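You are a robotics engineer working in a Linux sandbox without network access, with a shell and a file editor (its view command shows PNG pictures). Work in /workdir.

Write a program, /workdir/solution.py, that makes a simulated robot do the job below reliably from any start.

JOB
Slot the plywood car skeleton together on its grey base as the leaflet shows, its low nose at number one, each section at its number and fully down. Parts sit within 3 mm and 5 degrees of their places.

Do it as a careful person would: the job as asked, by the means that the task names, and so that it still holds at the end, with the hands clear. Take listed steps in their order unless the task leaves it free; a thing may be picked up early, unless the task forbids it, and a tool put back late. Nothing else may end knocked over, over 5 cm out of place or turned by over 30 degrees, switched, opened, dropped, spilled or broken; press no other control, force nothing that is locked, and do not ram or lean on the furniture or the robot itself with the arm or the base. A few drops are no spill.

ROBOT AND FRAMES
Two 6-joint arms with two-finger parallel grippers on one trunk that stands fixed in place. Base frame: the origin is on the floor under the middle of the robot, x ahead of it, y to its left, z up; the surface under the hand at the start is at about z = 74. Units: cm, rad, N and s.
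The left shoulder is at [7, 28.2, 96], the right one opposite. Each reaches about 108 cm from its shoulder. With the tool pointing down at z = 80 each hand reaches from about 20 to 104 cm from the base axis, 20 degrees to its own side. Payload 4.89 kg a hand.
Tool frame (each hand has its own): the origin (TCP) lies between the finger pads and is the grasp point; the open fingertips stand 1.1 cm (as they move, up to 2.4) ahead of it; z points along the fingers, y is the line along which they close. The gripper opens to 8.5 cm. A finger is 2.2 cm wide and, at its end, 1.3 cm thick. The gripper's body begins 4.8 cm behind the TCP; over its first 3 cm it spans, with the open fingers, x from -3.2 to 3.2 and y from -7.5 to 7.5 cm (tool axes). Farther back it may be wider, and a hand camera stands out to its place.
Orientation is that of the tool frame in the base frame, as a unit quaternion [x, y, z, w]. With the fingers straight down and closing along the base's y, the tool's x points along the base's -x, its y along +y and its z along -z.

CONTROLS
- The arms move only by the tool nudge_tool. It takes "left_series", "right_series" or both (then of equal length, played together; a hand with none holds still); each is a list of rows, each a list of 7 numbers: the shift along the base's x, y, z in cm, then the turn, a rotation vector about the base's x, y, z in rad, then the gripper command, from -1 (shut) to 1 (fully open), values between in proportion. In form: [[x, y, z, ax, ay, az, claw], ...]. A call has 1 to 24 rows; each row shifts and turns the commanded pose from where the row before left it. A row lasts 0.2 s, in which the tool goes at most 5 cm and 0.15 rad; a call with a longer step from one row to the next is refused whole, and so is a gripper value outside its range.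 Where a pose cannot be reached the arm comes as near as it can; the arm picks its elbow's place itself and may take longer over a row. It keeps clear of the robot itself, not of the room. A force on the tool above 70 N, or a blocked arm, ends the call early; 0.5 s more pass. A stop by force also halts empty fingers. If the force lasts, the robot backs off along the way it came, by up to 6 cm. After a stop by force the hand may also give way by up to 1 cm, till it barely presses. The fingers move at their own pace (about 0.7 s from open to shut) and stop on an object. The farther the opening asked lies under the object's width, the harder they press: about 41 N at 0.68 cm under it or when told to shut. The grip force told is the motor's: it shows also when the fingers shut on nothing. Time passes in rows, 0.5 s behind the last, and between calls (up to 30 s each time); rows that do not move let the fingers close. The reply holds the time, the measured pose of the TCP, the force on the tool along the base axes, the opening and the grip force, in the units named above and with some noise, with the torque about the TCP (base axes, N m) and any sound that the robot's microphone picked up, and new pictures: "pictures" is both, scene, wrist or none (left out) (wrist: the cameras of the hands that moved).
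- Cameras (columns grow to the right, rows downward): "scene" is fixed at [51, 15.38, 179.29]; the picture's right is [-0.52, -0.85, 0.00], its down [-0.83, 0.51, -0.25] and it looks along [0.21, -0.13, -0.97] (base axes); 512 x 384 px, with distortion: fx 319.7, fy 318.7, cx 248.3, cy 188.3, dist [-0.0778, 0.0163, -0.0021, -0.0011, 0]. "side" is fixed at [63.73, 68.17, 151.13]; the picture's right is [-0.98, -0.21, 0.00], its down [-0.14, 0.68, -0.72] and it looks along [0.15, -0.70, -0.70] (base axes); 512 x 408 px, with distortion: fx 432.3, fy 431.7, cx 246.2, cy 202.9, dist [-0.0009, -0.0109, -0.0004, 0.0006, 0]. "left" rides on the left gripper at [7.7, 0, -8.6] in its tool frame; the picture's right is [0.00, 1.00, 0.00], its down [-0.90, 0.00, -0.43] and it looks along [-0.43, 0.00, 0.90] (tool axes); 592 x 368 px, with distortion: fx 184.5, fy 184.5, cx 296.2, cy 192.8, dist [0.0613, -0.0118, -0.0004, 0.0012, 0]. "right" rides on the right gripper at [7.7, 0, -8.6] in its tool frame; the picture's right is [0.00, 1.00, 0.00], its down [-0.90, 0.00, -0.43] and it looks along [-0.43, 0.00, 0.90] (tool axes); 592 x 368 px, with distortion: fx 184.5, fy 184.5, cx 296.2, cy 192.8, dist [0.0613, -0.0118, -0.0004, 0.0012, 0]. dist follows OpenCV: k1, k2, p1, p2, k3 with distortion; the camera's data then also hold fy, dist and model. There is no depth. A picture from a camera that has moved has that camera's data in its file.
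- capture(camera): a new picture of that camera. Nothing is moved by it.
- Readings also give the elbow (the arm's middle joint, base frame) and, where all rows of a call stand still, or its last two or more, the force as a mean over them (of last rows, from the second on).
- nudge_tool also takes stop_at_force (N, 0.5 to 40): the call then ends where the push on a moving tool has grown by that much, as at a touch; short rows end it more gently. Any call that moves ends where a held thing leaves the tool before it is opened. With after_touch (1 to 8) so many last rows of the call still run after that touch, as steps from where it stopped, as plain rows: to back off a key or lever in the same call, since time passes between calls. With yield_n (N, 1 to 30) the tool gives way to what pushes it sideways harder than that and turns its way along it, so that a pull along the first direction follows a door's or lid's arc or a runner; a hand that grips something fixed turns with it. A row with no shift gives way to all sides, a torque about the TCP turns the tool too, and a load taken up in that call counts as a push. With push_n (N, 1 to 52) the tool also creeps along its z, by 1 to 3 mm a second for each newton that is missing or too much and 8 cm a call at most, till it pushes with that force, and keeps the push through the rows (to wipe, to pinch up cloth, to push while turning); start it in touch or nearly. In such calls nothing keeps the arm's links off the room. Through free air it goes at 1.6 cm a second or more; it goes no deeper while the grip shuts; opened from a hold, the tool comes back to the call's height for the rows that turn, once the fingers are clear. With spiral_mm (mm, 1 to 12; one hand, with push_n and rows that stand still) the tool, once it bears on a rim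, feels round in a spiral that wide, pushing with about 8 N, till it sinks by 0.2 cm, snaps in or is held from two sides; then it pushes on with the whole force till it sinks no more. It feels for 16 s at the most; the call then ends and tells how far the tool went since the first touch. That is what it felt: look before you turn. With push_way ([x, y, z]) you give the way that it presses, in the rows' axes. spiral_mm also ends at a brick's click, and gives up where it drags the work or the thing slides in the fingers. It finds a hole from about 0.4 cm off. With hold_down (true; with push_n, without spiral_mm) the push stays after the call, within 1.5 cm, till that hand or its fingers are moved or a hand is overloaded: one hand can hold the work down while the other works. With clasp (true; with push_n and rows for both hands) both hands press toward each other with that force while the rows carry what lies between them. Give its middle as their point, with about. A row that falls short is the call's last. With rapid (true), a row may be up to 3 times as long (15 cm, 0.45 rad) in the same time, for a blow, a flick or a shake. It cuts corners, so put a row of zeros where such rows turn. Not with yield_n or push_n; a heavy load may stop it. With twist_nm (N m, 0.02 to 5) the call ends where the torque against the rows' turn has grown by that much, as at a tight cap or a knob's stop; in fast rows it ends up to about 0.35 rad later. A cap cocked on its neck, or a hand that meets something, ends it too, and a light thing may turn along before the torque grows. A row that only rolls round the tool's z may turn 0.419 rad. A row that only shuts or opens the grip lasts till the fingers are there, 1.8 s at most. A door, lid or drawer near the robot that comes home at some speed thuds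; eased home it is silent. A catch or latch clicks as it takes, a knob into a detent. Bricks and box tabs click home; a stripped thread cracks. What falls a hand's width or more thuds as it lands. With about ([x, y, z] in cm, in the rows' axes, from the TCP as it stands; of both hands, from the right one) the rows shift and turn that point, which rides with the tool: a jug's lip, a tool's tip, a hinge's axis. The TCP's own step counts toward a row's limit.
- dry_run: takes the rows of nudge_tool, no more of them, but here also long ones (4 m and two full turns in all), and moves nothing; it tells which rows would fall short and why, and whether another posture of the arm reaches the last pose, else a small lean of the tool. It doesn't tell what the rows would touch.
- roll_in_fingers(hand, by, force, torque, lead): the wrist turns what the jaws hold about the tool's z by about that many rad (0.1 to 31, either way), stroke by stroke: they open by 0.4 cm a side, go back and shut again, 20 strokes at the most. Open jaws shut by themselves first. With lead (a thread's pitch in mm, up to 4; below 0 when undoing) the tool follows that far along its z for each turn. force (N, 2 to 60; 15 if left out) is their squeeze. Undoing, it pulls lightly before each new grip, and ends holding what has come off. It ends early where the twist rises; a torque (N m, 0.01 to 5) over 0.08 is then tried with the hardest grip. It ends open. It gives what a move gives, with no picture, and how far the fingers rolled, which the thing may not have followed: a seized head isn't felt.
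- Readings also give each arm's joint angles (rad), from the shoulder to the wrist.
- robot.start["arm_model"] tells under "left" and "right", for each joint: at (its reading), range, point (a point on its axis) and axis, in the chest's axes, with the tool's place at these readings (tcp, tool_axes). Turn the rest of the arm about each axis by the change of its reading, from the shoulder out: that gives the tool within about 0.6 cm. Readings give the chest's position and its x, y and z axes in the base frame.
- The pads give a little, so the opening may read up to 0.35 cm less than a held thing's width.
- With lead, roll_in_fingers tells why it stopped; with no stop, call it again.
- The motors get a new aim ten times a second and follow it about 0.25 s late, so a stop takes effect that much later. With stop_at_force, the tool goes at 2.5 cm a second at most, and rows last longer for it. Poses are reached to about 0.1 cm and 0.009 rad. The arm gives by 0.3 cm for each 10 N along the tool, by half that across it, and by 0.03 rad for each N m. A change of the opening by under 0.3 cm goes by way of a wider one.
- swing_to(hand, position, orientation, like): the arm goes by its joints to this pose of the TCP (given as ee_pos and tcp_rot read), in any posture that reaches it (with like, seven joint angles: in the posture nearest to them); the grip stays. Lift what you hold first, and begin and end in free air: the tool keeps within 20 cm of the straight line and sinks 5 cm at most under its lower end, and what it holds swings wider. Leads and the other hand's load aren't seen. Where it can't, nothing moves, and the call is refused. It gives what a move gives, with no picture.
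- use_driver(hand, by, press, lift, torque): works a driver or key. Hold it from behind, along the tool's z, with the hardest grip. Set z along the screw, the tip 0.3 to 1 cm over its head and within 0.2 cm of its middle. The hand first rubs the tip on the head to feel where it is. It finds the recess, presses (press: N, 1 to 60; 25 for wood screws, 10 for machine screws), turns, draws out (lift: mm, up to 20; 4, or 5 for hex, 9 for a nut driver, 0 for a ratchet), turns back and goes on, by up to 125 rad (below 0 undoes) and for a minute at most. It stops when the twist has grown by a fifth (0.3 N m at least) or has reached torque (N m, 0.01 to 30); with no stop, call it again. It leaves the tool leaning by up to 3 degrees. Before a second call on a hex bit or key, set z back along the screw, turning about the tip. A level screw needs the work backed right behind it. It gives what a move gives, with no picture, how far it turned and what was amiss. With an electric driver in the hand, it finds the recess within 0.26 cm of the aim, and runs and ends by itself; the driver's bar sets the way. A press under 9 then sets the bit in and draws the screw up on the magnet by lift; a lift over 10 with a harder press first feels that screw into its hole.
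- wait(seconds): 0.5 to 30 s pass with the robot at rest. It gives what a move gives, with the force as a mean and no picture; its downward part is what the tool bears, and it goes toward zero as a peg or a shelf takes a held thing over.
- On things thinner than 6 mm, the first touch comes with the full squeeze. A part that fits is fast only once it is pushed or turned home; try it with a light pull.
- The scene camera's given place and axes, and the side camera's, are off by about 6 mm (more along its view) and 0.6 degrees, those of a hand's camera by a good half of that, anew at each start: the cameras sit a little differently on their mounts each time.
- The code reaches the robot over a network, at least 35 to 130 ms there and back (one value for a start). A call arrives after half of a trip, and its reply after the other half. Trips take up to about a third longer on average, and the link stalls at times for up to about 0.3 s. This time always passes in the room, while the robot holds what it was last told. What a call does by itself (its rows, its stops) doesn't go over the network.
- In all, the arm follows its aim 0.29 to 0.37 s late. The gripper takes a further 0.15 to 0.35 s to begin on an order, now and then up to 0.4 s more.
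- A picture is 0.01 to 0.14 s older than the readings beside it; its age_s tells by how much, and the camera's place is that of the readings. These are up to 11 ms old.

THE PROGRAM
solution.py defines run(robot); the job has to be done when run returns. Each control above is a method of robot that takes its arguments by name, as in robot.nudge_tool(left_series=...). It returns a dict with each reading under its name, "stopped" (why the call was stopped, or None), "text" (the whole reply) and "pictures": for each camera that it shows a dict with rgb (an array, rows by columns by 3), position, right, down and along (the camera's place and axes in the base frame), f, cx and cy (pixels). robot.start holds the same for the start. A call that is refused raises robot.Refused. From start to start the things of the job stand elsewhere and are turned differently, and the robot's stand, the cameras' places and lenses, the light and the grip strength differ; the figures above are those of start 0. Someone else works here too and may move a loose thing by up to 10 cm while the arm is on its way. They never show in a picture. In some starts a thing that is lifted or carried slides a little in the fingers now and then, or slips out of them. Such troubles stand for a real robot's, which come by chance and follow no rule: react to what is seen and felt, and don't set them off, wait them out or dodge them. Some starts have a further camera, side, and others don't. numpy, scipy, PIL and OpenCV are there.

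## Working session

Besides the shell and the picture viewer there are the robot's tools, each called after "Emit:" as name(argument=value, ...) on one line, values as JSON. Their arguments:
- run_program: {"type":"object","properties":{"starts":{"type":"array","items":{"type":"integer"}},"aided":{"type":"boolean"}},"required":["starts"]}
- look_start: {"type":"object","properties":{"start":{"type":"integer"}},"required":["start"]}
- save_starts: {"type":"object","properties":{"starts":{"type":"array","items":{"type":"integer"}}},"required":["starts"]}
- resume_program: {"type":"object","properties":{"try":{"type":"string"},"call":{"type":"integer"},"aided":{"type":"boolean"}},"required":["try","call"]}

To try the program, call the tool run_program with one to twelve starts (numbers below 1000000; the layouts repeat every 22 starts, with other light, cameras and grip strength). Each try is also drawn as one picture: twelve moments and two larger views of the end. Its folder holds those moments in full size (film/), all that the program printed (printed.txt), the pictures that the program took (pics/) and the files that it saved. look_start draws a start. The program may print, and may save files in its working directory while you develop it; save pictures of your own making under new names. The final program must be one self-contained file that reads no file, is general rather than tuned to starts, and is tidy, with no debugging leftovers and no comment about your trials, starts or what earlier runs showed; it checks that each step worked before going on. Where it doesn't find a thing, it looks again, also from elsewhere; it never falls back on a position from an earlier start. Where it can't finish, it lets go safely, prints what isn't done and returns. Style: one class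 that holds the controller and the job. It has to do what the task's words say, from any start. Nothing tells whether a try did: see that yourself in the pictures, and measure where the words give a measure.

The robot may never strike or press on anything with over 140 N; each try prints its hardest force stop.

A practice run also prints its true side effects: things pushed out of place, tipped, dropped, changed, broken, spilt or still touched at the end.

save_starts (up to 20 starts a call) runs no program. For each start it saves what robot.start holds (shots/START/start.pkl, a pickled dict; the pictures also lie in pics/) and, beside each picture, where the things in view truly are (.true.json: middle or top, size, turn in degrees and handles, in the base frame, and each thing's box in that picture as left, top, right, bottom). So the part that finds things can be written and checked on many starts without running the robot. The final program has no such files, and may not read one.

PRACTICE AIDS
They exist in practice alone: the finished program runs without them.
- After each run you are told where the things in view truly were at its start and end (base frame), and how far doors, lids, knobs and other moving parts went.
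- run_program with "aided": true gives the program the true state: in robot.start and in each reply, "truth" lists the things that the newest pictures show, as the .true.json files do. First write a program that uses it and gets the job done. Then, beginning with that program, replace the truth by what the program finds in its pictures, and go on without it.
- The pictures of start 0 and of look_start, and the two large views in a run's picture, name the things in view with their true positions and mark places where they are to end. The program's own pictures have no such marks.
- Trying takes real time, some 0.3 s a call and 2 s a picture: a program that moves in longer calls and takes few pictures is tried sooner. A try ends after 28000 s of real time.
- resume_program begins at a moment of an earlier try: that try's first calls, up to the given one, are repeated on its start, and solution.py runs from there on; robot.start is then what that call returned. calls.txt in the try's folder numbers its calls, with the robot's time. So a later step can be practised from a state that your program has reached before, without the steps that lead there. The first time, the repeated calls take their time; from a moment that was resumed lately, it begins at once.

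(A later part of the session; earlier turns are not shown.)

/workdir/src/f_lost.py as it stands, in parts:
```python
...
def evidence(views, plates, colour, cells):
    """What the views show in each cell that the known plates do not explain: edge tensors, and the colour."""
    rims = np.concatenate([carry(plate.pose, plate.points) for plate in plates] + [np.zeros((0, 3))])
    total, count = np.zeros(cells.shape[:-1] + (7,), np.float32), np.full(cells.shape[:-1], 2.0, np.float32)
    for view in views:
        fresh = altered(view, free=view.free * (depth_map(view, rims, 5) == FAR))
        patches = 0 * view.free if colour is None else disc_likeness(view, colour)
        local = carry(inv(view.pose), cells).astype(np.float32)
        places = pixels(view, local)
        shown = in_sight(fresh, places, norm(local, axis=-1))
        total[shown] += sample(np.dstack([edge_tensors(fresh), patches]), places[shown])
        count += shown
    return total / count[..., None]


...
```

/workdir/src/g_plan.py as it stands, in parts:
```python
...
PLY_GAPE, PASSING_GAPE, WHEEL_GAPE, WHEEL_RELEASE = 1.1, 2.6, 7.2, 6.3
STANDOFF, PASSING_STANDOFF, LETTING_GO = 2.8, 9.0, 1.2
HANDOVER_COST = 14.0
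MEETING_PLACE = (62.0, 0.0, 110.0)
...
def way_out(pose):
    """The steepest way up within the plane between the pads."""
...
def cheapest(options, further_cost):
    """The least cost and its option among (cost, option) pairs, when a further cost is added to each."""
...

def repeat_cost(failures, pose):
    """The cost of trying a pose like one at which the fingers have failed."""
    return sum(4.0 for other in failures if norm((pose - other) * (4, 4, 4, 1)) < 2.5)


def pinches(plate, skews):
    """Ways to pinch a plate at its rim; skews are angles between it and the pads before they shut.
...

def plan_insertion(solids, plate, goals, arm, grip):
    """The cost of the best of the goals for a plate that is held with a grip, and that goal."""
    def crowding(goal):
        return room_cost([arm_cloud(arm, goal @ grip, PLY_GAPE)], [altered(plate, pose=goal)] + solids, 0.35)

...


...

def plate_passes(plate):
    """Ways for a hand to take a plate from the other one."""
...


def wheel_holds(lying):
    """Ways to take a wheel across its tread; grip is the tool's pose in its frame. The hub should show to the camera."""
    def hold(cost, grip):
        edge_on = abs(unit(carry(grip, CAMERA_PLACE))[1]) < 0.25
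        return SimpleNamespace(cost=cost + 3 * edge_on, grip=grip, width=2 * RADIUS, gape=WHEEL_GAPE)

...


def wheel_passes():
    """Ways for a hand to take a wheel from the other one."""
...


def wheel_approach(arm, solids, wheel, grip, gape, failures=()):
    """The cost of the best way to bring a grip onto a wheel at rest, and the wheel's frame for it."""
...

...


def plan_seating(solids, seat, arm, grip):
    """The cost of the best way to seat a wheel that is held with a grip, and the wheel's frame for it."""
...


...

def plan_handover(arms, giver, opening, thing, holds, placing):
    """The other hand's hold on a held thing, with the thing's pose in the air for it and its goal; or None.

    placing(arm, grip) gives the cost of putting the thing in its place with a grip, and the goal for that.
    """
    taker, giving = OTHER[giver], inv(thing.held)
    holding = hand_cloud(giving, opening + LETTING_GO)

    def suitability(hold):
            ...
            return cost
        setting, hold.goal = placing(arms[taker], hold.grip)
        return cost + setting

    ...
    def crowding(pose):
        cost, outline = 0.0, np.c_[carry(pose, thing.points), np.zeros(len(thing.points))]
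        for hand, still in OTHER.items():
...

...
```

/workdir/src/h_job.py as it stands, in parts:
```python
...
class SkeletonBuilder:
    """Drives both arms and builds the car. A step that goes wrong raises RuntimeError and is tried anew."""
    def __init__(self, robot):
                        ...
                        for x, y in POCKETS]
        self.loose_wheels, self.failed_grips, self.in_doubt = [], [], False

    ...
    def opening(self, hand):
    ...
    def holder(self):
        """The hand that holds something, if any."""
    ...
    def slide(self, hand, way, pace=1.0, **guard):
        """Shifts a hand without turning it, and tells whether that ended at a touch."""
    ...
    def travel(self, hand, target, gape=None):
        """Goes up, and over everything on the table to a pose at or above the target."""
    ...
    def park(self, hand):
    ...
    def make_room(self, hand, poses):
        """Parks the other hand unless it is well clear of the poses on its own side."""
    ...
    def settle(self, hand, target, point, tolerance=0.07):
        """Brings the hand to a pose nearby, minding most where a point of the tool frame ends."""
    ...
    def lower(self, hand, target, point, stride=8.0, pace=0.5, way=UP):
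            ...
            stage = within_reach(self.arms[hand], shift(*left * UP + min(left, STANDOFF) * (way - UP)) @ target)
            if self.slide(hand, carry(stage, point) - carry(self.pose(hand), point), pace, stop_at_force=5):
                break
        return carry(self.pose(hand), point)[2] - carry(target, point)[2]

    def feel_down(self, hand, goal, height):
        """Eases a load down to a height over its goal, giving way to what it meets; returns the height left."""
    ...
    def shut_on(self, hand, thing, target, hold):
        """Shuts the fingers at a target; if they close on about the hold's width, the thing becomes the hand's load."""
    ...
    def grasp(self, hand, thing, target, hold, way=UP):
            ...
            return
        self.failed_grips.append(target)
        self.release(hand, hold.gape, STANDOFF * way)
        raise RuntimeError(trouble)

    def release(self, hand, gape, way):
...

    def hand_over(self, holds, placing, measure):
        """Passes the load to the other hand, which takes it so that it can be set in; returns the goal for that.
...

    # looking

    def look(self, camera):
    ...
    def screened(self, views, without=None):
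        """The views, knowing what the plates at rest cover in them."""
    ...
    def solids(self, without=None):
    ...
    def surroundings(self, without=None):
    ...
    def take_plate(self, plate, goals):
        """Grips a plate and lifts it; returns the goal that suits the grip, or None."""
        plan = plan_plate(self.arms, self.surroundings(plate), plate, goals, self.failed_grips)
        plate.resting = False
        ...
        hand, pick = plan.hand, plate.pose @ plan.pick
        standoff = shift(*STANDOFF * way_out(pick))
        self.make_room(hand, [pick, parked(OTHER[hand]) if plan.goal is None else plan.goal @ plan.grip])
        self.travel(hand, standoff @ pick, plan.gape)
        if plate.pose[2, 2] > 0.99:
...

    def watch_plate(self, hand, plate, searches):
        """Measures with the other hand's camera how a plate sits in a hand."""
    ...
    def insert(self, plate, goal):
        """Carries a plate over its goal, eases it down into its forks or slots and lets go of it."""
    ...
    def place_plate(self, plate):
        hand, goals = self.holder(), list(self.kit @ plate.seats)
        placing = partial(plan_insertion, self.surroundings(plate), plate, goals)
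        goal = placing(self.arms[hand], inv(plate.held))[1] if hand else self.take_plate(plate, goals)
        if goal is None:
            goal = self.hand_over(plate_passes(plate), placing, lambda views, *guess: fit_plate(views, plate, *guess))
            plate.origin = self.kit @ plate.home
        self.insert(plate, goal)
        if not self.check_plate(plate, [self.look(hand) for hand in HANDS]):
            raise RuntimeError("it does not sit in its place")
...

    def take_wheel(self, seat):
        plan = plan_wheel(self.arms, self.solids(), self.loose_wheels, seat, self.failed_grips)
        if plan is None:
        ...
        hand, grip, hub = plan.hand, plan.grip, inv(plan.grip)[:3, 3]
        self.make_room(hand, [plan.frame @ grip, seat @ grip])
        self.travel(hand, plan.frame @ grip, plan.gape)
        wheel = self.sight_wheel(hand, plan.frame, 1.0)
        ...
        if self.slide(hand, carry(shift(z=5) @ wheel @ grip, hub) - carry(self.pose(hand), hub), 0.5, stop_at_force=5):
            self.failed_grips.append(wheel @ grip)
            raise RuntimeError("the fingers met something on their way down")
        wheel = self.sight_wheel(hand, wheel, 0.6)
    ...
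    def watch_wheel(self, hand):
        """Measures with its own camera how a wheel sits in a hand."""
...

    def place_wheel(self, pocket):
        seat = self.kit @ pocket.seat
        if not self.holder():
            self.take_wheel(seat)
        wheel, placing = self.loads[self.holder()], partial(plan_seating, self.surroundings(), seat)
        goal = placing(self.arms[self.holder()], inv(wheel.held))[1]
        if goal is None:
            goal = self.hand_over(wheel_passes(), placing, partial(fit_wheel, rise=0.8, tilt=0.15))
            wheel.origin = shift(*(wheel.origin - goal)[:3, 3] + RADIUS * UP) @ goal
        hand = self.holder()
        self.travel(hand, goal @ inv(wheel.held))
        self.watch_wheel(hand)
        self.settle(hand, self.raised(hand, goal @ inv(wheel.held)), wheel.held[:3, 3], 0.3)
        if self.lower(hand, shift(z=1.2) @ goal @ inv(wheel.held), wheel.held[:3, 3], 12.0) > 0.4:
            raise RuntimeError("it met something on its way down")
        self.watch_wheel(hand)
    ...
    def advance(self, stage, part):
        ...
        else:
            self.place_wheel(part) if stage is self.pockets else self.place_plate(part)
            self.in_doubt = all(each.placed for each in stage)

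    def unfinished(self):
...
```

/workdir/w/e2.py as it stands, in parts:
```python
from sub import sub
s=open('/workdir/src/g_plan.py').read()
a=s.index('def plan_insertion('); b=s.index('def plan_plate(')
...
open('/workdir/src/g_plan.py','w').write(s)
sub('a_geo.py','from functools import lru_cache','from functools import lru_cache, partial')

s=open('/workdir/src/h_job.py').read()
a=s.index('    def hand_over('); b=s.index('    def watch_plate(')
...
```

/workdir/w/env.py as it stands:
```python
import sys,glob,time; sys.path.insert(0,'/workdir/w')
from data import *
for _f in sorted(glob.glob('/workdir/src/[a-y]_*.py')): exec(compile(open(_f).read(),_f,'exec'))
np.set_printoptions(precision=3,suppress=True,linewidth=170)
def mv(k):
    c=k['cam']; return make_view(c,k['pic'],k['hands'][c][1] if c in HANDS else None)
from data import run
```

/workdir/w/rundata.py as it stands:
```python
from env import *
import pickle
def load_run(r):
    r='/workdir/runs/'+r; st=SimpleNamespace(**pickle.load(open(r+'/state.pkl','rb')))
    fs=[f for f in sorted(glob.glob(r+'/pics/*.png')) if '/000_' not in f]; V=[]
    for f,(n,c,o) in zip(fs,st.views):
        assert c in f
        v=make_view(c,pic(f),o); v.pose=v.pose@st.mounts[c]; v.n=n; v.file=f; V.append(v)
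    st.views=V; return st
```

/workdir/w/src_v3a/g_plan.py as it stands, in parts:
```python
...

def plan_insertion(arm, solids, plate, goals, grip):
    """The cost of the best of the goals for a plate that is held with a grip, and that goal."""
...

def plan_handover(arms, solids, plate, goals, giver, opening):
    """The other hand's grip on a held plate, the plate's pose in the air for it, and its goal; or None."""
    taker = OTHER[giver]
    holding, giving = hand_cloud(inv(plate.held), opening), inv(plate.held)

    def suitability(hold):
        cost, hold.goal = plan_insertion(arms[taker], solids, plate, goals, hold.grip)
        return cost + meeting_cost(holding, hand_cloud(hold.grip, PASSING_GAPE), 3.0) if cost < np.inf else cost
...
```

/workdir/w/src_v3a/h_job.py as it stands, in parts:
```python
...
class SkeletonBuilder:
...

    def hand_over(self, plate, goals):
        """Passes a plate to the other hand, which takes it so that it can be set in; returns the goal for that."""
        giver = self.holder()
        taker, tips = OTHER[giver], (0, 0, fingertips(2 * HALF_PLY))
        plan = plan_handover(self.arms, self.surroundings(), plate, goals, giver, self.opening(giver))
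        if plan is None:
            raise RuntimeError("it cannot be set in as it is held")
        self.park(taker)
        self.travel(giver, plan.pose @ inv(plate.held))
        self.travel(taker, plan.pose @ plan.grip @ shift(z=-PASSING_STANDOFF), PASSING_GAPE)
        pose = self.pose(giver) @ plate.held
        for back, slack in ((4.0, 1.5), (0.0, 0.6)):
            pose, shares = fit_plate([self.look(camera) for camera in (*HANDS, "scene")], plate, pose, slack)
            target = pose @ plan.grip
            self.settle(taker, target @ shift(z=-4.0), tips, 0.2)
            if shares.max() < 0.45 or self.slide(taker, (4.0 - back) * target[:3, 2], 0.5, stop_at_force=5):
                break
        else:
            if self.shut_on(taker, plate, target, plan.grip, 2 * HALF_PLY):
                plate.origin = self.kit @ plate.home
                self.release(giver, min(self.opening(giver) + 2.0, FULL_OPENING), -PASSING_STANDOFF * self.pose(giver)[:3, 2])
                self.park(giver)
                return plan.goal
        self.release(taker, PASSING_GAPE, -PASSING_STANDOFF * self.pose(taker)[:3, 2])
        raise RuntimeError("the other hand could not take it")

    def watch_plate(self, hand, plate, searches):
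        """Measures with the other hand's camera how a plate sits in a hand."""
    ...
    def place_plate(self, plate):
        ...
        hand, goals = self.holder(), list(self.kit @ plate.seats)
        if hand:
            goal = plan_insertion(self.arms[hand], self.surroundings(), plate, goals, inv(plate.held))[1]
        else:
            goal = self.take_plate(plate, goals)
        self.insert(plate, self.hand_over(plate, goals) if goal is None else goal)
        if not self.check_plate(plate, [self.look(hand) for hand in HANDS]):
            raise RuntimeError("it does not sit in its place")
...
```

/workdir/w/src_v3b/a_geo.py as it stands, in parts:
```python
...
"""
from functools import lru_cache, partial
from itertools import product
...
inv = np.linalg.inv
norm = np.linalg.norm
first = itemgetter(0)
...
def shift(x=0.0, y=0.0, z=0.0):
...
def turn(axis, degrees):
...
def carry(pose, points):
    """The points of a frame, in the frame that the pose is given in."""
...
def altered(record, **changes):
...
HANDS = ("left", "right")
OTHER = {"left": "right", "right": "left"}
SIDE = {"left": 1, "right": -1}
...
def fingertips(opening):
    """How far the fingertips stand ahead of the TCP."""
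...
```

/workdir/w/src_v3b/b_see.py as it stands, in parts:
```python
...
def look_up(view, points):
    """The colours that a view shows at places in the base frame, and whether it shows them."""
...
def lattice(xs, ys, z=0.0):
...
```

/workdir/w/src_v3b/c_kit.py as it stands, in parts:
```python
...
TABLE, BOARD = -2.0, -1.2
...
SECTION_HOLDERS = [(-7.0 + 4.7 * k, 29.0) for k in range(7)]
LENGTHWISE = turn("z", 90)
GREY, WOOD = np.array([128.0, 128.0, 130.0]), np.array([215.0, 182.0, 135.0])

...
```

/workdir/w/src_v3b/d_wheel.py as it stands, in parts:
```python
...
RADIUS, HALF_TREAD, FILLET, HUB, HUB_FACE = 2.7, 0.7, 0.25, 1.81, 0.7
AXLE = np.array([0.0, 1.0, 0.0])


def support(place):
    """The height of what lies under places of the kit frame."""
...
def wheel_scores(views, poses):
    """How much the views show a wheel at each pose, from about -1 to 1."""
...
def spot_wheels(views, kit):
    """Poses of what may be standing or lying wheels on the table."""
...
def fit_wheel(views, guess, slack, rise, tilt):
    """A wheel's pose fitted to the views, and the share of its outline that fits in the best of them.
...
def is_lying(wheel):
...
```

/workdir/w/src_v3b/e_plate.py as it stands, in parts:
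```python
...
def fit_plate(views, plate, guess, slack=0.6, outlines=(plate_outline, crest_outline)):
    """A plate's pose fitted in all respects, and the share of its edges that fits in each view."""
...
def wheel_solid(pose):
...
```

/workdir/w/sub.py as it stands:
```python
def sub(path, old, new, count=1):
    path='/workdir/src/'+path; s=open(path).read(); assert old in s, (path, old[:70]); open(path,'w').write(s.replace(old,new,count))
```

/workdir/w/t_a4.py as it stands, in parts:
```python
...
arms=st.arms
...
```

```bash
cd /workdir/w; rm -rf src_v3c; cp -r ../src src_v3c; cat > ed1.py <<'E'
from sub import sub
import re
# ---- planner: relay instead of wheel handover
s=open('/workdir/src/g_plan.py').read()
a=s.index('def wheel_passes():'); b=s.index('def wheel_approach(')
s=s[:a]+s[b:]
a=s.index('def plate_passes('); b=s.index('def wheel_holds(')
s=s[:a]+s[b:]
a=s.index('def plan_seating('); b=s.index('def plan_handover(')
s=s[:a]+'''def plan_seating(solids, seats, arm, grip):
    """The cost of standing a wheel that is held with a grip on the first of the seats that it can, and its frame there."""
    upright = turn("y", np.degrees(np.arctan2(grip[0, 2], -grip[2, 2])))
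    for detours, seat in enumerate(seats):
        cost, frame = min((wheel_approach(arm, solids, seat @ turn("z", flip) @ upright, grip, WHEEL_RELEASE)
                           for flip in (0, 180)), key=first)
        if frame is not None:
            return cost + detours * DETOUR_COST, frame
    return np.inf, None


def plan_wheel(arms, solids, wheels, seats, tried):
    """The best wheel, hand and hold for the seats, or None. A wheel that is in the way of the first seat goes first."""
    holds = {lying: list(wheel_holds(lying)) for lying in (False, True)}

    @lru_cache(None)
    def seating(hand, lying, index):
        return plan_seating(solids, seats, arms[hand], holds[lying][index].grip)[0]

    def complete(plan):
        cost = seating(plan.hand, is_lying(plan.wheel), plan.index)
        if cost == np.inf:
            return cost
        others = [wheel_solid(wheel) for wheel in wheels if wheel is not plan.wheel]
        picking, plan.frame = wheel_approach(arms[plan.hand], solids + others, plan.wheel, plan.grip, plan.gape, tried)
        return picking + cost

    options = []
    for wheel, hand in product(wheels, HANDS):
        distance = norm((wheel - seats[0])[:2, 3])
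        far = np.interp(distance, (0, 9, 13, 100), (0, 1, 16, 17)) + max(0.0, -SIDE[hand] * wheel[1, 3]) / 50
        options += [(hold.cost + far, altered(hold, wheel=wheel, hand=hand, index=index))
                    for index, hold in enumerate(holds[is_lying(wheel)])]
    return cheapest(options, complete)[1]


'''+s[b:]
a=s.index('def plan_handover('); hv=s[a:]; s=s[:a].rstrip()+'\n'
hv=hv.replace('''def plan_handover(arms, giver, opening, thing, holds, placing):
    """The other hand's hold on a held thing, with the thing's pose in the air for it and its goal; or None.

    placing(arm, grip) gives the cost of putting the thing in its place with a grip, and the goal for that.
    """
    taker, giving = OTHER[giver], inv(thing.held)
''','''def plan_handover(arms, solids, plate, goals, giver, opening):
    """The other hand's hold on a held plate, with the plate's pose in the air for it and its goal; or None."""
    taker, giving = OTHER[giver], inv(plate.held)
    holds = [altered(hold, gape=PASSING_GAPE) for hold in pinches(plate, (0,)) if hold.grip[2, 2] < -0.4]
''').replace('placing(arms[taker], hold.grip)','plan_insertion(arms[taker], solids, plate, goals, hold.grip)').replace('thing.points','plate.points')
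s=s.replace('def wheel_holds(', hv.rstrip()+'\n\n\ndef wheel_holds(')
s=s.replace('def plan_insertion(solids, plate, goals, arm, grip):','def plan_insertion(arm, solids, plate, goals, grip):')
s=s.replace('def plan_seating(solids, seats, arm, grip):','def plan_seating(arm, solids, seats, grip):').replace('plan_seating(solids, seats, arms[hand], holds','plan_seating(arms[hand], solids, seats, holds')
s=s.replace('HANDOVER_COST','DETOUR_COST').replace('failures','tried').replace('The cost of trying a pose like one at which the fingers have failed.','The cost of a pose like those that the fingers have tried before.')
open('/workdir/src/g_plan.py','w').write(s)

sub('c_kit.py','''LENGTHWISE = turn("z", 90)
''','''LENGTHWISE = turn("z", 90)
''')
sub('d_wheel.py','''AXLE = np.array([0.0, 1.0, 0.0])
''','''AXLE = np.array([0.0, 1.0, 0.0])
# Where a wheel is stood, in reach of both hands, when it has to be gripped anew.
RELAY = shift(-7.6, 0, RADIUS) @ LENGTHWISE
''')
h='h_job.py'
sub(h,'self.loose_wheels, self.failed_grips, self.in_doubt','self.loose_wheels, self.tried_grips, self.in_doubt')
sub(h,'''        self.failed_grips.append(target)
''','')
s=open('/workdir/src/h_job.py').read()
a=s.index('    def hand_over('); b=s.index('    # looking')
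s=s[:a]+s[b:]
s=s.replace('''    def watch_plate(''','''    def hand_over(self, plate, goals):
        """Passes a plate to the other hand, which takes it so that it can be set in; returns the goal for that."""
        giver = self.holder()
        taker = OTHER[giver]
        plan = plan_handover(self.arms, self.surroundings(plate), plate, goals, giver, self.opening(giver))
        if plan is None:
            raise RuntimeError("it cannot be set in as it is held")
        self.park(taker)
        self.travel(giver, plan.pose @ inv(plate.held))
        self.travel(taker, plan.pose @ plan.grip @ shift(z=-PASSING_STANDOFF), plan.gape)
        pose = self.pose(giver) @ plate.held
        for advance, slack in ((0.0, 1.5), (4.0, 0.6)):
            pose, shares = fit_plate([self.look(camera) for camera in (*HANDS, "scene")], plate, pose, slack)
            target = pose @ plan.grip
            self.settle(taker, target @ shift(z=-4.0), (0, 0, fingertips(plan.width)), 0.2)
            if shares.max() < 0.45 or self.slide(taker, advance * target[:3, 2], 0.5, stop_at_force=5):
                break
        else:
            if self.shut_on(taker, plate, target, plan):
                self.release(giver, self.opening(giver) + LETTING_GO, -PASSING_STANDOFF * self.pose(giver)[:3, 2])
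                self.park(giver)
                plate.origin = self.kit @ plate.home
                return plan.goal
        self.release(taker, plan.gape, -PASSING_STANDOFF * self.pose(taker)[:3, 2])
        raise RuntimeError("the other hand could not take it")

    def watch_plate(''')
open('/workdir/src/h_job.py','w').write(s)
sub(h,'''        placing = partial(plan_insertion, self.surroundings(plate), plate, goals)
        goal = placing(self.arms[hand], inv(plate.held))[1] if hand else self.take_plate(plate, goals)
        if goal is None:
            goal = self.hand_over(plate_passes(plate), placing, lambda views, *guess: fit_plate(views, plate, *guess))
            plate.origin = self.kit @ plate.home
        self.insert(plate, goal)
''','''        if hand:
            goal = plan_insertion(self.arms[hand], self.surroundings(plate), plate, goals, inv(plate.held))[1]
        else:
            goal = self.take_plate(plate, goals)
        self.insert(plate, self.hand_over(plate, goals) if goal is None else goal)
''')
sub(h,'plate, goals, self.failed_grips)','plate, goals, self.tried_grips)')
sub(h,'''        standoff = shift(*STANDOFF * way_out(pick))
''','''        standoff = shift(*STANDOFF * way_out(pick))
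        self.tried_grips.append(pick)
''')
sub(h,'''    def take_wheel(self, seat):
        plan = plan_wheel(self.arms, self.solids(), self.loose_wheels, seat, self.failed_grips)''','''    def take_wheel(self, seats):
        plan = plan_wheel(self.arms, self.solids(), self.loose_wheels, seats, self.tried_grips)''')
sub(h,'''        self.make_room(hand, [plan.frame @ grip, seat @ grip])
''','''        self.tried_grips.append(plan.frame @ grip)
        self.make_room(hand, [frame @ grip for frame in (plan.frame, *seats)])
''')
sub(h,'''            self.failed_grips.append(wheel @ grip)
''','')
s=open('/workdir/src/h_job.py').read()
a=s.index('    def place_wheel('); b=s.index('        self.watch_wheel(hand)\n        self.settle(hand, self.raised')
s=s[:a]+'''    def place_wheel(self, pocket):
        """Carries a wheel round the car to a pocket, or to the relay if it cannot be set in as it is held."""
        seat = self.kit @ pocket.seat
        seats = seat, self.kit @ RELAY
        if not self.holder():
            self.take_wheel(seats)
        hand = self.holder()
        wheel, along = self.loads[hand], self.kit[:3, 1]
        goal = plan_seating(self.arms[hand], self.surroundings(), seats, inv(wheel.held))[1]
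        if goal is None:
            raise RuntimeError("it cannot be set in as it is held")
        abreast = shift(*along * (along @ (self.pose(hand) - goal)[:3, 3])) @ goal
        for stop in (abreast, goal):
            self.travel(hand, stop @ inv(wheel.held))
'''+s[b:]
s=s.replace('''        else:
            self.place_wheel(part) if stage is self.pockets else self.place_plate(part)
''','''        else:
            place = self.place_wheel if stage is self.pockets else self.place_plate
            place(part)
''')
open('/workdir/src/h_job.py','w').write(s)
sub('a_geo.py','from functools import lru_cache, partial','from functools import lru_cache')
E
python3 ed1.py; cd ..; ./mk.sh; grep -n "partial\|failed_grips\|wheel_passes\|plate_passes" src/*.py; cat w/t_a4.py
```

```text
1759 solution.py
from rundata import *
st=SimpleNamespace(**pickle.load(open('/workdir/runs/016_start11/state.pkl','rb')))
arms=st.arms
for x,y in ((72,-9.5),(72,10.5),(77,-4.5),(77,10.5)):
    kit=shift(x,y,76)
    print(x,y,[ [round(posture(arms[h],kit@tool_pose(*l))[0]) for h in HANDS] for l in CAR_LOOKOUTS])
    b=SimpleNamespace(); profs=[make_profile('a',1),make_profile('b',-1)]; secs=[make_section(n) for n in range(1,8)]
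    for p,hx in zip(profs,PROFILE_HOLDERS): p.pose=kit@shift(hx,0,BOARD)@LENGTHWISE
    for s,k in zip(secs,(1,3,6,4,5,2,0)): s.pose=kit@shift(*SECTION_HOLDERS[k],BOARD)@LENGTHWISE
    seated=[]
    for p in profs+secs:
        if p is secs[0]:
            for name,w in (('flat27',kit@shift(27,-8.6,-1.3)@turn('x',90)),('flat3',kit@shift(3,-36,-1.3)@turn('x',90)),('flat30',kit@shift(30.3,-20.3,-1.3)@turn('x',90)),('up',kit@shift(28.5,-1.8,.7)@turn('z',-120))):
                o=[]
                for q in POCKETS:
                    pl=plan_wheel(arms,fixtures(kit)+profs+secs,[w],kit@shift(*q,RADIUS)@LENGTHWISE,[])
                    o.append(None if pl is None else (pl.hand[0],pl.index,(pl.frame@pl.grip)[:3,2].round(1).tolist()))
                print('    ',name,o)
            seated=[wheel_solid(kit@shift(*q,RADIUS)@LENGTHWISE) for q in POCKETS]
        t=time.time(); pl=plan_plate(arms,fixtures(kit)+seated+[o for o in profs+secs if o is not p],p,list(kit@p.seats),[])
        print('  ',p.name,pl.hand,round(pl.cost,1),'HANDOVER' if pl.goal is None else '',f'{time.time()-t:.1f}s',end=';')
        p.pose=kit@p.seats[0]
    print()
```

```bash
cd /workdir/w; cat > ed2.py <<'E'
from sub import sub
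sub('h_job.py','''pace, stop_at_force=5):
                break
        return carry''','''pace, stop_at_force=5):
                break
            if left == STANDOFF and not self.loads[hand]:
                self.settle(hand, stage, point, 0.17)
        return carry''')
E
python3 ed2.py; cat > wset.py <<'E'
from rundata import *
import re
TRUTH={'021_start2':[(72.9,7.6,76.7,-86)],'021_start9':[(73.9,1.6,78.7,74),(78.2,-23,77.5,179),(78.6,-24.9,77.5,-178),(97.5,-17.4,76.7,-78)],
'021_start11':[(71.6,-6.3,78.7,-75),(91.7,-27.1,75.5,31),(99.1,-18.1,74.7,97)],'021_start12':[(78,7,78.6,89),(82.3,-14.8,77.5,103)],'021_start14':[(72.4,-1.8,78.5,-99),(121.7,-23.6,76.7,-171)],'021_start16':[(71,-5.5,78.7,-90)],
'021_start4':[(88.7,-17.2,77.5,-45),(95,-19,77.5,-139),(82.3,14.3,76.3,115)]}
def builder(r):
    st=load_run(r)
    b=SkeletonBuilder.__new__(SkeletonBuilder)
    b.kit=st.kit;b.arms=st.arms;b.profiles=st.plates[:2];b.sections=st.plates[2:];b.pockets=st.pockets;b.loose_wheels=[];b.tried_grips=[]
    L=open('/workdir/runs/'+r+'/log.txt').read().split('\n')
    i=max(k for k,l in enumerate(L) if l.startswith('== inspect')); ns=[]
    for l in L[i+1:]:
        if l.startswith(('== place','== put')): break
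        m=re.match(r'#(\d+) capture',l)
        if m: ns.append(int(m[1]))
    b.views=[v for v in st.views if v.n in ns]
    return b
E
cat > t_w2.py <<'E'
from wset import *
for r,T in TRUTH.items():
    b=builder(r); V=b.screened(b.views); t=time.time()
    sp=spot_wheels(V,b.kit)
    print(r,len(V),f'{time.time()-t:.1f}s')
    for g in sp:
        p,s=fit_wheel(V,g,1.0,.5,.08); print('   spot',g[:3,3].round(1),round(wheel_scores(V,g[None])[0],2),'->',p[:3,3].round(1),p[:3,1].round(2),round(s,2))
    for x,y,z,a in T:
        lying=z-76-support(carry(inv(b.kit),(x,y,z)))<1.5
        g=shift(x,y,z)@(turn('x',90) if lying else turn('z',a))
        p,s=fit_wheel(V,g,1.0,.5,.08); print('   true',g[:3,3],round(wheel_scores(V,g[None])[0],2),round(wheel_scores(V,p[None])[0],2),'->',p[:3,3].round(1),p[:3,1].round(2),round(s,2))
E
python3 t_w2.py
```

```text
021_start2 13 0.8s
   spot [66.  10.9 78.7] 0.57 -> [66.6 10.9 78.7] [-1.  0.  0.] 0.86
   spot [ 77.5 -11.6  78.7] 0.45 -> [ 77.8 -11.6  79.1] [-1.    0.   -0.04] 0.34
   spot [ 72.  -10.1  78.7] 0.43 -> [ 71.9 -10.3  78.7] [-0.99 -0.05  0.15] 0.38
   spot [72.  13.9 78.7] 0.43 -> [72.  14.  78.6] [-0.97 -0.22 -0.05] 0.32
   spot [72.  -6.6 78.7] 0.43 -> [72.  -6.5 78.7] [-1.    0.01  0.1 ] 0.52
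   spot [72.   3.4 78.7] 0.39 -> [72.   3.6 79. ] [-1.   -0.06  0.07] 0.22
   spot [ 80.  -10.6  78.7] 0.38 -> [ 79.4 -10.1  78.7] [-0.99 -0.02  0.13] 0.53
   spot [77.5 11.9 78.7] 0.37 -> [77.8 11.9 79.2] [-1.   -0.   -0.04] 0.36
   spot [67.  10.9 76.7] 0.54 -> [67.3 11.1 76.6] [ 0.05 -0.01  1.  ] 0.3
   spot [62.  -3.1 75.5] 0.28 -> [62.5 -3.1 75.9] [ 0.11 -0.07  0.99] 0.14
   true [72.9  7.6 76.7] 0.0 0.0 -> [72.9  7.7 76.7] [-0.    0.01  1.  ] 0.91
021_start9 13 0.7s
   spot [ 97.1 -17.6  76.7] 0.66 -> [ 97.6 -17.5  76.8] [-0.98 -0.2   0.  ] 0.99
   spot [ 77.6 -11.6  78.7] 0.49 -> [ 77.4 -10.6  77.8] [-0.99  0.15 -0.06] 0.31
   spot [63.1 10.5 78.7] 0.49 -> [63.  10.7 78.5] [-0.31 -0.94  0.13] 0.17
   spot [77.6 11.4 78.7] 0.48 -> [77.7 11.7 78.1] [-1.    0.07  0.02] 0.44
   spot [ 79.1 -16.1  78.7] 0.45 -> [ 79.  -16.9  78.3] [-0.36 -0.93  0.05] 0.29
   spot [72.6 -2.  78.7] 0.38 -> [72.7 -2.5 78.8] [-0.92  0.36 -0.19] 0.32
   spot [66.1 15.  78.7] 0.35 -> [65.3 14.5 79.2] [ 0.07  0.96 -0.27] 0.11
   spot [110.6  -3.1  76.7] 0.34 -> [110.5  -2.7  76.8] [-0.37  0.93  0.06] 0.41
   true [73.9  1.6 78.7] 0.0 0.0 -> [74.   1.6 78.8] [-0.96  0.29  0.01] 0.79
   true [ 78.2 -23.   77.5] 0.32 0.35 -> [ 78.3 -23.1  77.5] [-0.02 -1.   -0.01] 0.83
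   true [ 78.6 -24.9  77.5] 0.41 0.41 -> [ 78.7 -24.9  77.6] [ 0.04 -1.   -0.  ] 0.77
   true [ 97.5 -17.4  76.7] 0.56 0.55 -> [ 97.6 -17.5  76.8] [ 0.98  0.2  -0.  ] 0.99
021_start11 9 0.6s
   spot [ 72.1 -12.4  78.7] 0.62 -> [ 72.5 -12.2  79.7] [-1.   -0.01  0.06] 0.51
   spot [72.1  2.1 78.7] 0.59 -> [72.3  1.5 79.2] [-1.   -0.06 -0.02] 0.2
   spot [ 77.6 -20.4  78.7] 0.59 -> [ 77.4 -20.5  77.8] [-0.99  0.11 -0.05] 0.4
   spot [72.1 -9.4 78.7] 0.5 -> [ 72.2 -10.2  78.6] [-1.   -0.03  0.09] 0.5
   spot [112.1 -10.4  76.7] 0.48 -> [111.6 -10.7  77.2] [0.01 1.   0.02] 0.3
   spot [72.1 -5.9 78.7] 0.44 -> [71.6 -6.2 78.7] [-0.97 -0.26 -0.01] 0.82
   spot [79.6 -3.4 78.7] 0.43 -> [79.8 -3.7 79.5] [-0.99  0.17  0.02] 0.34
   spot [ 72.6 -15.4  78.7] 0.43 -> [ 73.  -15.1  78.8] [-0.91  0.41 -0.09] 0.31
   spot [ 99.6 -17.9  74.7] 0.86 -> [ 99.2 -18.   74.7] [-0.01  0.    1.  ] 0.95
   spot [ 91.6 -26.9  75.5] 0.83 -> [ 91.7 -27.   75.6] [-0.01 -0.01  1.  ] 1.0
   spot [ 62.1 -14.4  75.5] 0.27 -> [ 62.6 -14.7  76. ] [0.09 0.01 1.  ] 0.09
   true [71.6 -6.3 78.7] 0.0 0.0 -> [71.6 -6.2 78.7] [0.97 0.26 0.01] 0.82
   true [ 91.7 -27.1  75.5] 0.85 0.88 -> [ 91.7 -27.   75.6] [-0.01 -0.01  1.  ] 1.0
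   true [ 99.1 -18.1  74.7] 0.81 0.86 -> [ 99.2 -18.   74.7] [-0.01  0.    1.  ] 0.95
021_start12 13 0.8s
   spot [ 92.  -35.5  76.7] 0.62 -> [ 92.1 -35.6  76.7] [-0.03  1.    0.  ] 1.0
   spot [71.9 15.  78.7] 0.57 -> [71.6 15.6 78.4] [-0.99 -0.07  0.09] 0.32
   spot [ 77.4 -10.5  78.7] 0.49 -> [ 77.2 -10.6  77.8] [-0.98  0.15 -0.11] 0.39
   spot [78.4  2.  78.7] 0.45 -> [78.8  2.3 79. ] [-0.83  0.55  0.05] 0.33
   spot [76.4  8.  78.7] 0.44 -> [76.8  7.6 78.8] [-1.   -0.01 -0.02] 0.33
   spot [ 82.4 -15.   77.5] 0.41 -> [ 82.2 -14.8  77.5] [-0.98 -0.22 -0.  ] 0.91
   spot [72.4 -2.  78.7] 0.4 -> [72.4 -1.7 79.5] [-0.9  -0.43 -0.05] 0.23
   spot [71.9  7.5 78.7] 0.39 -> [72.2  8.  78.8] [-0.99 -0.01 -0.12] 0.22
   spot [ 93.  -36.   74.7] 0.28 -> [ 92.5 -36.   75. ] [-0.16 -0.04  0.99] 0.47
   true [78.   7.  78.6] -0.52 -0.27 -> [78.2  6.8 78.4] [-0.97  0.07 -0.25] 0.39
   true [ 82.3 -14.8  77.5] 0.4 0.39 -> [ 82.2 -14.8  77.5] [-0.98 -0.22 -0.  ] 0.91
021_start14 13 0.9s
   spot [ 77.5 -21.6  78.7] 0.61 -> [ 77.8 -21.3  78.8] [-1.    0.06 -0.03] 0.31
   spot [72.   4.9 78.7] 0.57 -> [71.9  4.7 79.6] [-1.   -0.06  0.05] 0.31
   spot [71.5  0.9 78.7] 0.43 -> [71.5  1.5 78.7] [-0.99  0.14 -0.07] 0.4
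   spot [77.5  1.9 78.7] 0.4 -> [77.8  1.4 79.1] [-1.   -0.   -0.02] 0.53
   spot [63.   0.4 78.7] 0.39 -> [63.1  0.2 79.1] [-0.04 -0.98  0.17] 0.19
   spot [ 79.  -16.1  78.7] 0.38 -> [ 79.1 -16.1  78.6] [-0.89 -0.44  0.09] 0.3
   spot [65.5  1.9 78.7] 0.38 -> [65.6  1.7 78.5] [-0.71  0.71 -0.06] 0.2
   spot [78.   5.9 78.7] 0.38 -> [78.3  5.7 78.6] [-0.85 -0.52 -0.08] 0.34
   spot [64.5 -1.6 76.7] 0.26 -> [64.5 -1.6 76.9] [-0.04  0.03  1.  ] 0.16
   true [72.4 -1.8 78.5] -0.55 -0.21 -> [72.5 -2.  78.2] [ 0.97 -0.05  0.25] 0.24
   true [121.7 -23.6  76.7] 0.55 0.55 -> [121.6 -23.6  76.7] [ 0.17 -0.98 -0.01] 0.93
021_start16 13 0.9s
   spot [66.  10.9 78.7] 0.64 -> [66.5 11.  78.7] [-1.   -0.01  0.02] 0.82
   spot [72.  13.4 78.7] 0.4 -> [72.  13.9 78.5] [-0.97 -0.22 -0.13] 0.24
   spot [72.   4.4 78.7] 0.38 -> [72.2  4.2 78.8] [-0.99 -0.09 -0.08] 0.16
   spot [63.5  5.9 78.7] 0.35 -> [63.4  5.7 79.3] [-0.7   0.71  0.1 ] 0.26
   spot [72.5 -1.6 78.7] 0.35 -> [72.7 -1.7 79.1] [-0.84 -0.51 -0.17] 0.29
   spot [ 72.  -11.1  78.7] 0.33 -> [ 71.6 -10.6  78.6] [-0.98  0.2   0.06] 0.39
   spot [79.  -9.6 78.7] 0.33 -> [78.6 -9.6 78.7] [-0.19 -0.98 -0.05] 0.29
   spot [79.5  6.4 78.7] 0.33 -> [79.4  6.4 79.1] [-0.94  0.34  0.06] 0.26
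   spot [67.  10.9 76.7] 0.45 -> [67.1 11.2 76.7] [ 0.09 -0.02  1.  ] 0.35
   true [71.  -5.5 78.7] 0.0 0.0 -> [71.  -5.5 78.7] [1.   0.01 0.01] 0.9
021_start4 13 1.0s
   spot [ 95.  -18.5  77.5] 0.67 -> [ 95.  -18.9  77.5] [-0.66  0.75  0.01] 1.0
   spot [77.5 27.  78.7] 0.43 -> [77.5 26.5 77.9] [-0.97 -0.21  0.11] 0.3
   spot [79.  -1.  78.7] 0.41 -> [78.9 -1.2 78.9] [-0.67 -0.74  0.03] 0.41
   spot [71.5 -2.5 78.7] 0.39 -> [71.  -2.8 77.5] [-0.98  0.12  0.14] 0.48
   spot [78.5 -5.  78.7] 0.37 -> [78.6 -5.  78.8] [-0.37 -0.92 -0.15] 0.25
   spot [72.   2.  78.7] 0.37 -> [71.8  2.9 78.9] [-0.99 -0.    0.15] 0.54
   spot [ 89.  -17.   77.5] 0.36 -> [ 88.6 -17.2  77.5] [-0.71 -0.71 -0.  ] 0.98
   spot [72.  21.5 78.7] 0.36 -> [72.  21.6 78.9] [-1.    0.01  0.02] 0.41
   spot [82.5 14.5 75.5] 0.33 -> [82.2 14.3 76.3] [0.3  0.   0.95] 0.99
   spot [62.   7.  75.5] 0.28 -> [62.5  7.2 76. ] [ 0.05 -0.01  1.  ] 0.12
   true [ 88.7 -17.2  77.5] 0.44 0.47 -> [ 88.6 -17.2  77.5] [0.71 0.71 0.  ] 0.98
   true [ 95.  -19.   77.5] 0.56 0.6 -> [ 95.  -18.9  77.5] [ 0.66 -0.75 -0.01] 1.0
   true [82.3 14.3 76.3] 0.52 0.5 -> [82.2 14.2 76.3] [0.3  0.   0.95] 0.99
```

```bash
cd /workdir/w; cat > t_w3.py <<'E'
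from wset import *
for r,T in TRUTH.items():
    b=builder(r); V=b.screened(b.views); W=[]
    for x,y,z,a in T:
        lying=z-76-support(carry(inv(b.kit),(x,y,z)))<1.5
        g=shift(x,y,z)@(turn('x',90) if lying else turn('z',a))
        p,s=fit_wheel(V,g,1.0,.5,.08); W.append(p if s>.7 else g)
    pk=next(p for p in b.pockets if not p.placed)
    for w in W:
        t=time.time()
        pl=plan_wheel(b.arms,b.solids()+[wheel_solid(o) for o in W if o is not w],[w],(b.kit@pk.seat,b.kit@RELAY),[])
        o=None
        if pl:
            c,g=plan_seating(b.arms[pl.hand],b.solids(),(b.kit@pk.seat,b.kit@RELAY),pl.grip)
            o=(pl.hand,pl.index,(pl.frame@pl.grip)[:3,2].round(2),round(c,1))
        print(r,pk.name,carry(inv(b.kit),w[:3,3]).round(1),o,f'{time.time()-t:.0f}s')
E
python3 t_w3.py
```

```text
021_start2 the near rear wheel [0.8 7.2 0.7] None 1s
021_start9 the far front wheel [2.  1.1 2.8] None 3s
021_start9 the far front wheel [  6.3 -23.5   1.5] None 3s
021_start9 the far front wheel [  6.6 -25.4   1.5] ('right', 8, array([-0.,  0., -1.]), np.float64(2.4)) 3s
021_start9 the far front wheel [ 25.5 -17.9   0.7] ('right', 11, array([ 0.17,  0.03, -0.99]), np.float64(7.2)) 2s
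021_start11 the far rear wheel [-0.5  3.2  2.7] None 4s
021_start11 the far rear wheel [ 19.6 -17.6  -0.4] ('right', 13, array([ 0.67,  0.39, -0.63]), 14.0) 1s
021_start11 the far rear wheel [27.1 -8.6 -1.3] None 1s
021_start12 the far front wheel [6.1 6.5 2.6] ('left', 31, array([-0.34,  0.01, -0.94]), np.float64(0.1)) 2s
021_start12 the far front wheel [ 10.3 -15.3   1.5] ('right', 31, array([-0.37,  0.08, -0.93]), 14.0) 4s
021_start14 the near front wheel [0.4 7.8 2.5] None 2s
021_start14 the near front wheel [ 49.6 -14.1   0.7] None 1s
021_start16 the near rear wheel [-1.  -6.   2.7] None 3s
021_start4 the far front wheel [ 16.6 -27.8   1.5] ('right', 15, array([ 0.46,  0.25, -0.85]), 14.0) 3s
021_start4 the far front wheel [ 23.  -29.5   1.6] ('right', 12, array([ 0.22, -0.25, -0.94]), 14.0) 2s
021_start4 the far front wheel [10.3  3.7  0.4] ('left', 15, array([-0.44, -0.61, -0.66]), 14.0) 1s
```

```bash
cd /workdir/w; cat > t_w4.py <<'E'
from wset import *
b=builder('021_start11'); V=b.screened(b.views)
w=fit_wheel(V,shift(99.1,-18.1,74.7)@turn('x',90),1,.5,.08)[0]
for p in b.pockets: p.placed=False
S=b.solids()
for i,h in enumerate(wheel_holds(True)):
    g=h.grip
    print(i,g[:3,2].round(2),round(h.cost,1),'pick',round(wheel_approach(b.arms['right'],S,w,g,7.2)[0],1),'seat',[round(plan_seating(b.arms['right'],S,[s],g)[0],1) for s in [b.kit@p.seat for p in b.pockets]+[b.kit@RELAY]])
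E
python3 t_w4.py | sed 's/np.float64//g'; grep -n -A3 "plan_wheel" ../runs/018_start11/log.txt | cut -c1-200
```

```text
0 [ 0.    0.64 -0.77] 1.2 pick inf seat [inf, inf, (0.1), (0.1), 0.0]
1 [ 0.   -0.64 -0.77] 4.2 pick inf seat [inf, inf, (0.1), inf, 0.0]
2 [ 0.    0.77 -0.64] 1.8 pick inf seat [inf, inf, (0.1), (0.1), 0.0]
3 [ 0.   -0.77 -0.64] 1.8 pick inf seat [inf, inf, (0.1), (7.0), 0.0]
4 [ 0.    0.87 -0.5 ] 2.2 pick inf seat [inf, inf, inf, inf, inf]
5 [ 0.   -0.87 -0.5 ] 2.2 pick inf seat [inf, inf, (0.1), (6.8), (1.6)]
6 [ 0.    0.94 -0.34] 2.0 pick inf seat [inf, inf, inf, inf, inf]
7 [ 0.   -0.94 -0.34] 2.0 pick 0.8 seat [inf, inf, inf, inf, inf]
8 [ 0.    0.98 -0.17] 1.5 pick inf seat [inf, inf, inf, inf, inf]
9 [ 0.   -0.98 -0.17] 1.5 pick 4.6 seat [inf, inf, inf, inf, inf]
10 [0. 1. 0.] 1.0 pick inf seat [inf, inf, inf, inf, inf]
11 [ 0. -1. -0.] 1.0 pick inf seat [inf, inf, inf, inf, inf]
12 [ 0.    0.64 -0.77] 4.2 pick inf seat [inf, inf, (0.1), inf, 0.0]
13 [ 0.   -0.64 -0.77] 1.2 pick inf seat [inf, inf, (0.1), (0.1), 0.0]
14 [ 0.    0.77 -0.64] 1.8 pick inf seat [inf, inf, (0.1), (7.0), 0.0]
15 [ 0.   -0.77 -0.64] 1.8 pick inf seat [inf, inf, (0.1), (0.1), 0.0]
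16 [ 0.    0.87 -0.5 ] 2.2 pick inf seat [inf, inf, (0.1), (6.8), (1.6)]
17 [ 0.   -0.87 -0.5 ] 2.2 pick 1.5 seat [inf, inf, inf, inf, inf]
18 [ 0.    0.94 -0.34] 2.0 pick inf seat [inf, inf, inf, inf, inf]
19 [ 0.   -0.94 -0.34] 2.0 pick 0.8 seat [inf, inf, inf, inf, inf]
20 [ 0.    0.98 -0.17] 1.5 pick inf seat [inf, inf, inf, inf, inf]
21 [ 0.   -0.98 -0.17] 1.5 pick 7.8 seat [inf, inf, inf, inf, inf]
22 [ 0.  1. -0.] 1.0 pick inf seat [inf, inf, inf, inf, inf]
23 [ 0. -1.  0.] 1.0 pick inf seat [inf, inf, inf, inf, inf]
172:   plan_wheel (0s) cost=0.4 width=5.4 gape=7.2 hand=right index=8 grip [-0.  -0.   0.4] [ 0.  0. -1.]
173-#108 t202 R n7 d[-13.67  16.59  -7.07] r0.408 g7.2  -> [ -5.33 -21.7   15.46] F[0.9, -0.3, 0.8] T[0.02, 0.0, 0.0] o7.2 0.2N
174-#109 capture right
175-   fit_wheel  share 0.98 moved [-0.03 -0.   -0.  ] [-0.    0.   -0.39]  at [ -5.37 -21.52   1.52] x[0.98, 0.2, -0.0] y[-0.2, 0.98, -0.0] z[-0.0, 0.0, 1.0]
--
201:   plan_wheel (1s) cost=1.9 width=5.4 gape=7.2 hand=right index=31 grip [-0.   -0.38  1.03] [ 0.    0.34 -0.94]
202-#130 t241 R n3 d[0.   0.   8.52] r0.000 g6.3  -> [ 7.22 10.33 15.87] F[-0.5, 0.1, -0.7] T[-0.01, 0.02, 0.01] o6.26 0.0N
203-#131 t246 R n24 d[  0.29 -31.28   0.29] r2.986 g7.2  -> [  7.51 -20.94  15.83] F[0.8, -0.2, 0.1] T[-0.02, -0.01, 0.0] o7.2 0.0N
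204-#132 t248 R n5 d[ 0.05 -5.22 -0.53] r0.500 g7.2  -> [  7.6  -26.2   15.29] F[0.5, 0.4, 0.9] T[0.03, 0.01, 0.01] o7.2 0.0N
--
233:   plan_wheel (0s) cost=1.1 width=5.4 gape=7.2 hand=right index=9 grip [-0.  -0.   1.1] [ 0.  0. -1.]
234-#155 t285 R n3 d[0.  0.  7.9] r0.000 g6.3  -> [  7.53 -10.68  15.96] F[-0.2, -0.1, 0.1] T[-0.01, 0.0, 0.03] o6.31 0.1N
235-#156 t289 R n16 d[ 14.47 -13.41  -0.61] r1.658 g7.2  -> [ 22.02 -24.09  15.27] F[0.3, -0.3, -0.2] T[0.0, 0.01, 0.01] o7.25 0.0N
236-#157 capture right
--
263:   plan_wheel (1s) cost=2.2 width=5.4 gape=7.2 hand=right index=5 grip [0.   1.78 0.05] [ 0.   -0.87 -0.5 ]
264-#178 t327 R n3 d[0.   0.   8.11] r0.000 g6.3  -> [-5.73 10.63 15.62] F[0.6, -0.6, -0.4] T[0.0, 0.09, -0.03] o6.31 0.1N
265-#179 t332 R n22 d[ 32.92 -19.38   0.08] r2.317 g7.2  -> [27.22 -8.84 15.67] F[-0.4, -0.4, -0.6] T[-0.01, 0.01, 0.0] o7.21 0.0N
266-#180 capture right
```

```bash
cd /workdir/w; cat > t_e.py <<'E'
from rundata import *
rows=[]
for r in sorted(glob.glob('/workdir/runs/018_*'))+sorted(glob.glob('/workdir/runs/021_*')):
    r=r.split('/')[-1]; st=load_run(r); v=[v for v in st.views if v.camera=='scene'][0]
    g=lattice(np.arange(-30,60,.25),np.arange(-60,80,.25),TABLE)
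    c,s=look_up(v,carry(st.kit,g)); im=c[::-1,::-1].astype(np.uint8).copy()
    for x in (-17,): im[int((60-x)/.25),::4]=(255,0,0)
    rows.append(cv2.resize(im,None,fx=.5,fy=.5,interpolation=cv2.INTER_AREA)); cv2.putText(rows[-1],f'{r} {st.kit[0,3]:.0f} {st.kit[1,3]:.0f}',(2,12),0,.4,(0,0,255))
    if len(rows)==20: break
cv2.imwrite('a.png',np.vstack([np.hstack(rows[i:i+4]) for i in range(0,20,4)])[:,:,::-1])
E
python3 t_e.py
```

```text
(no output)
```

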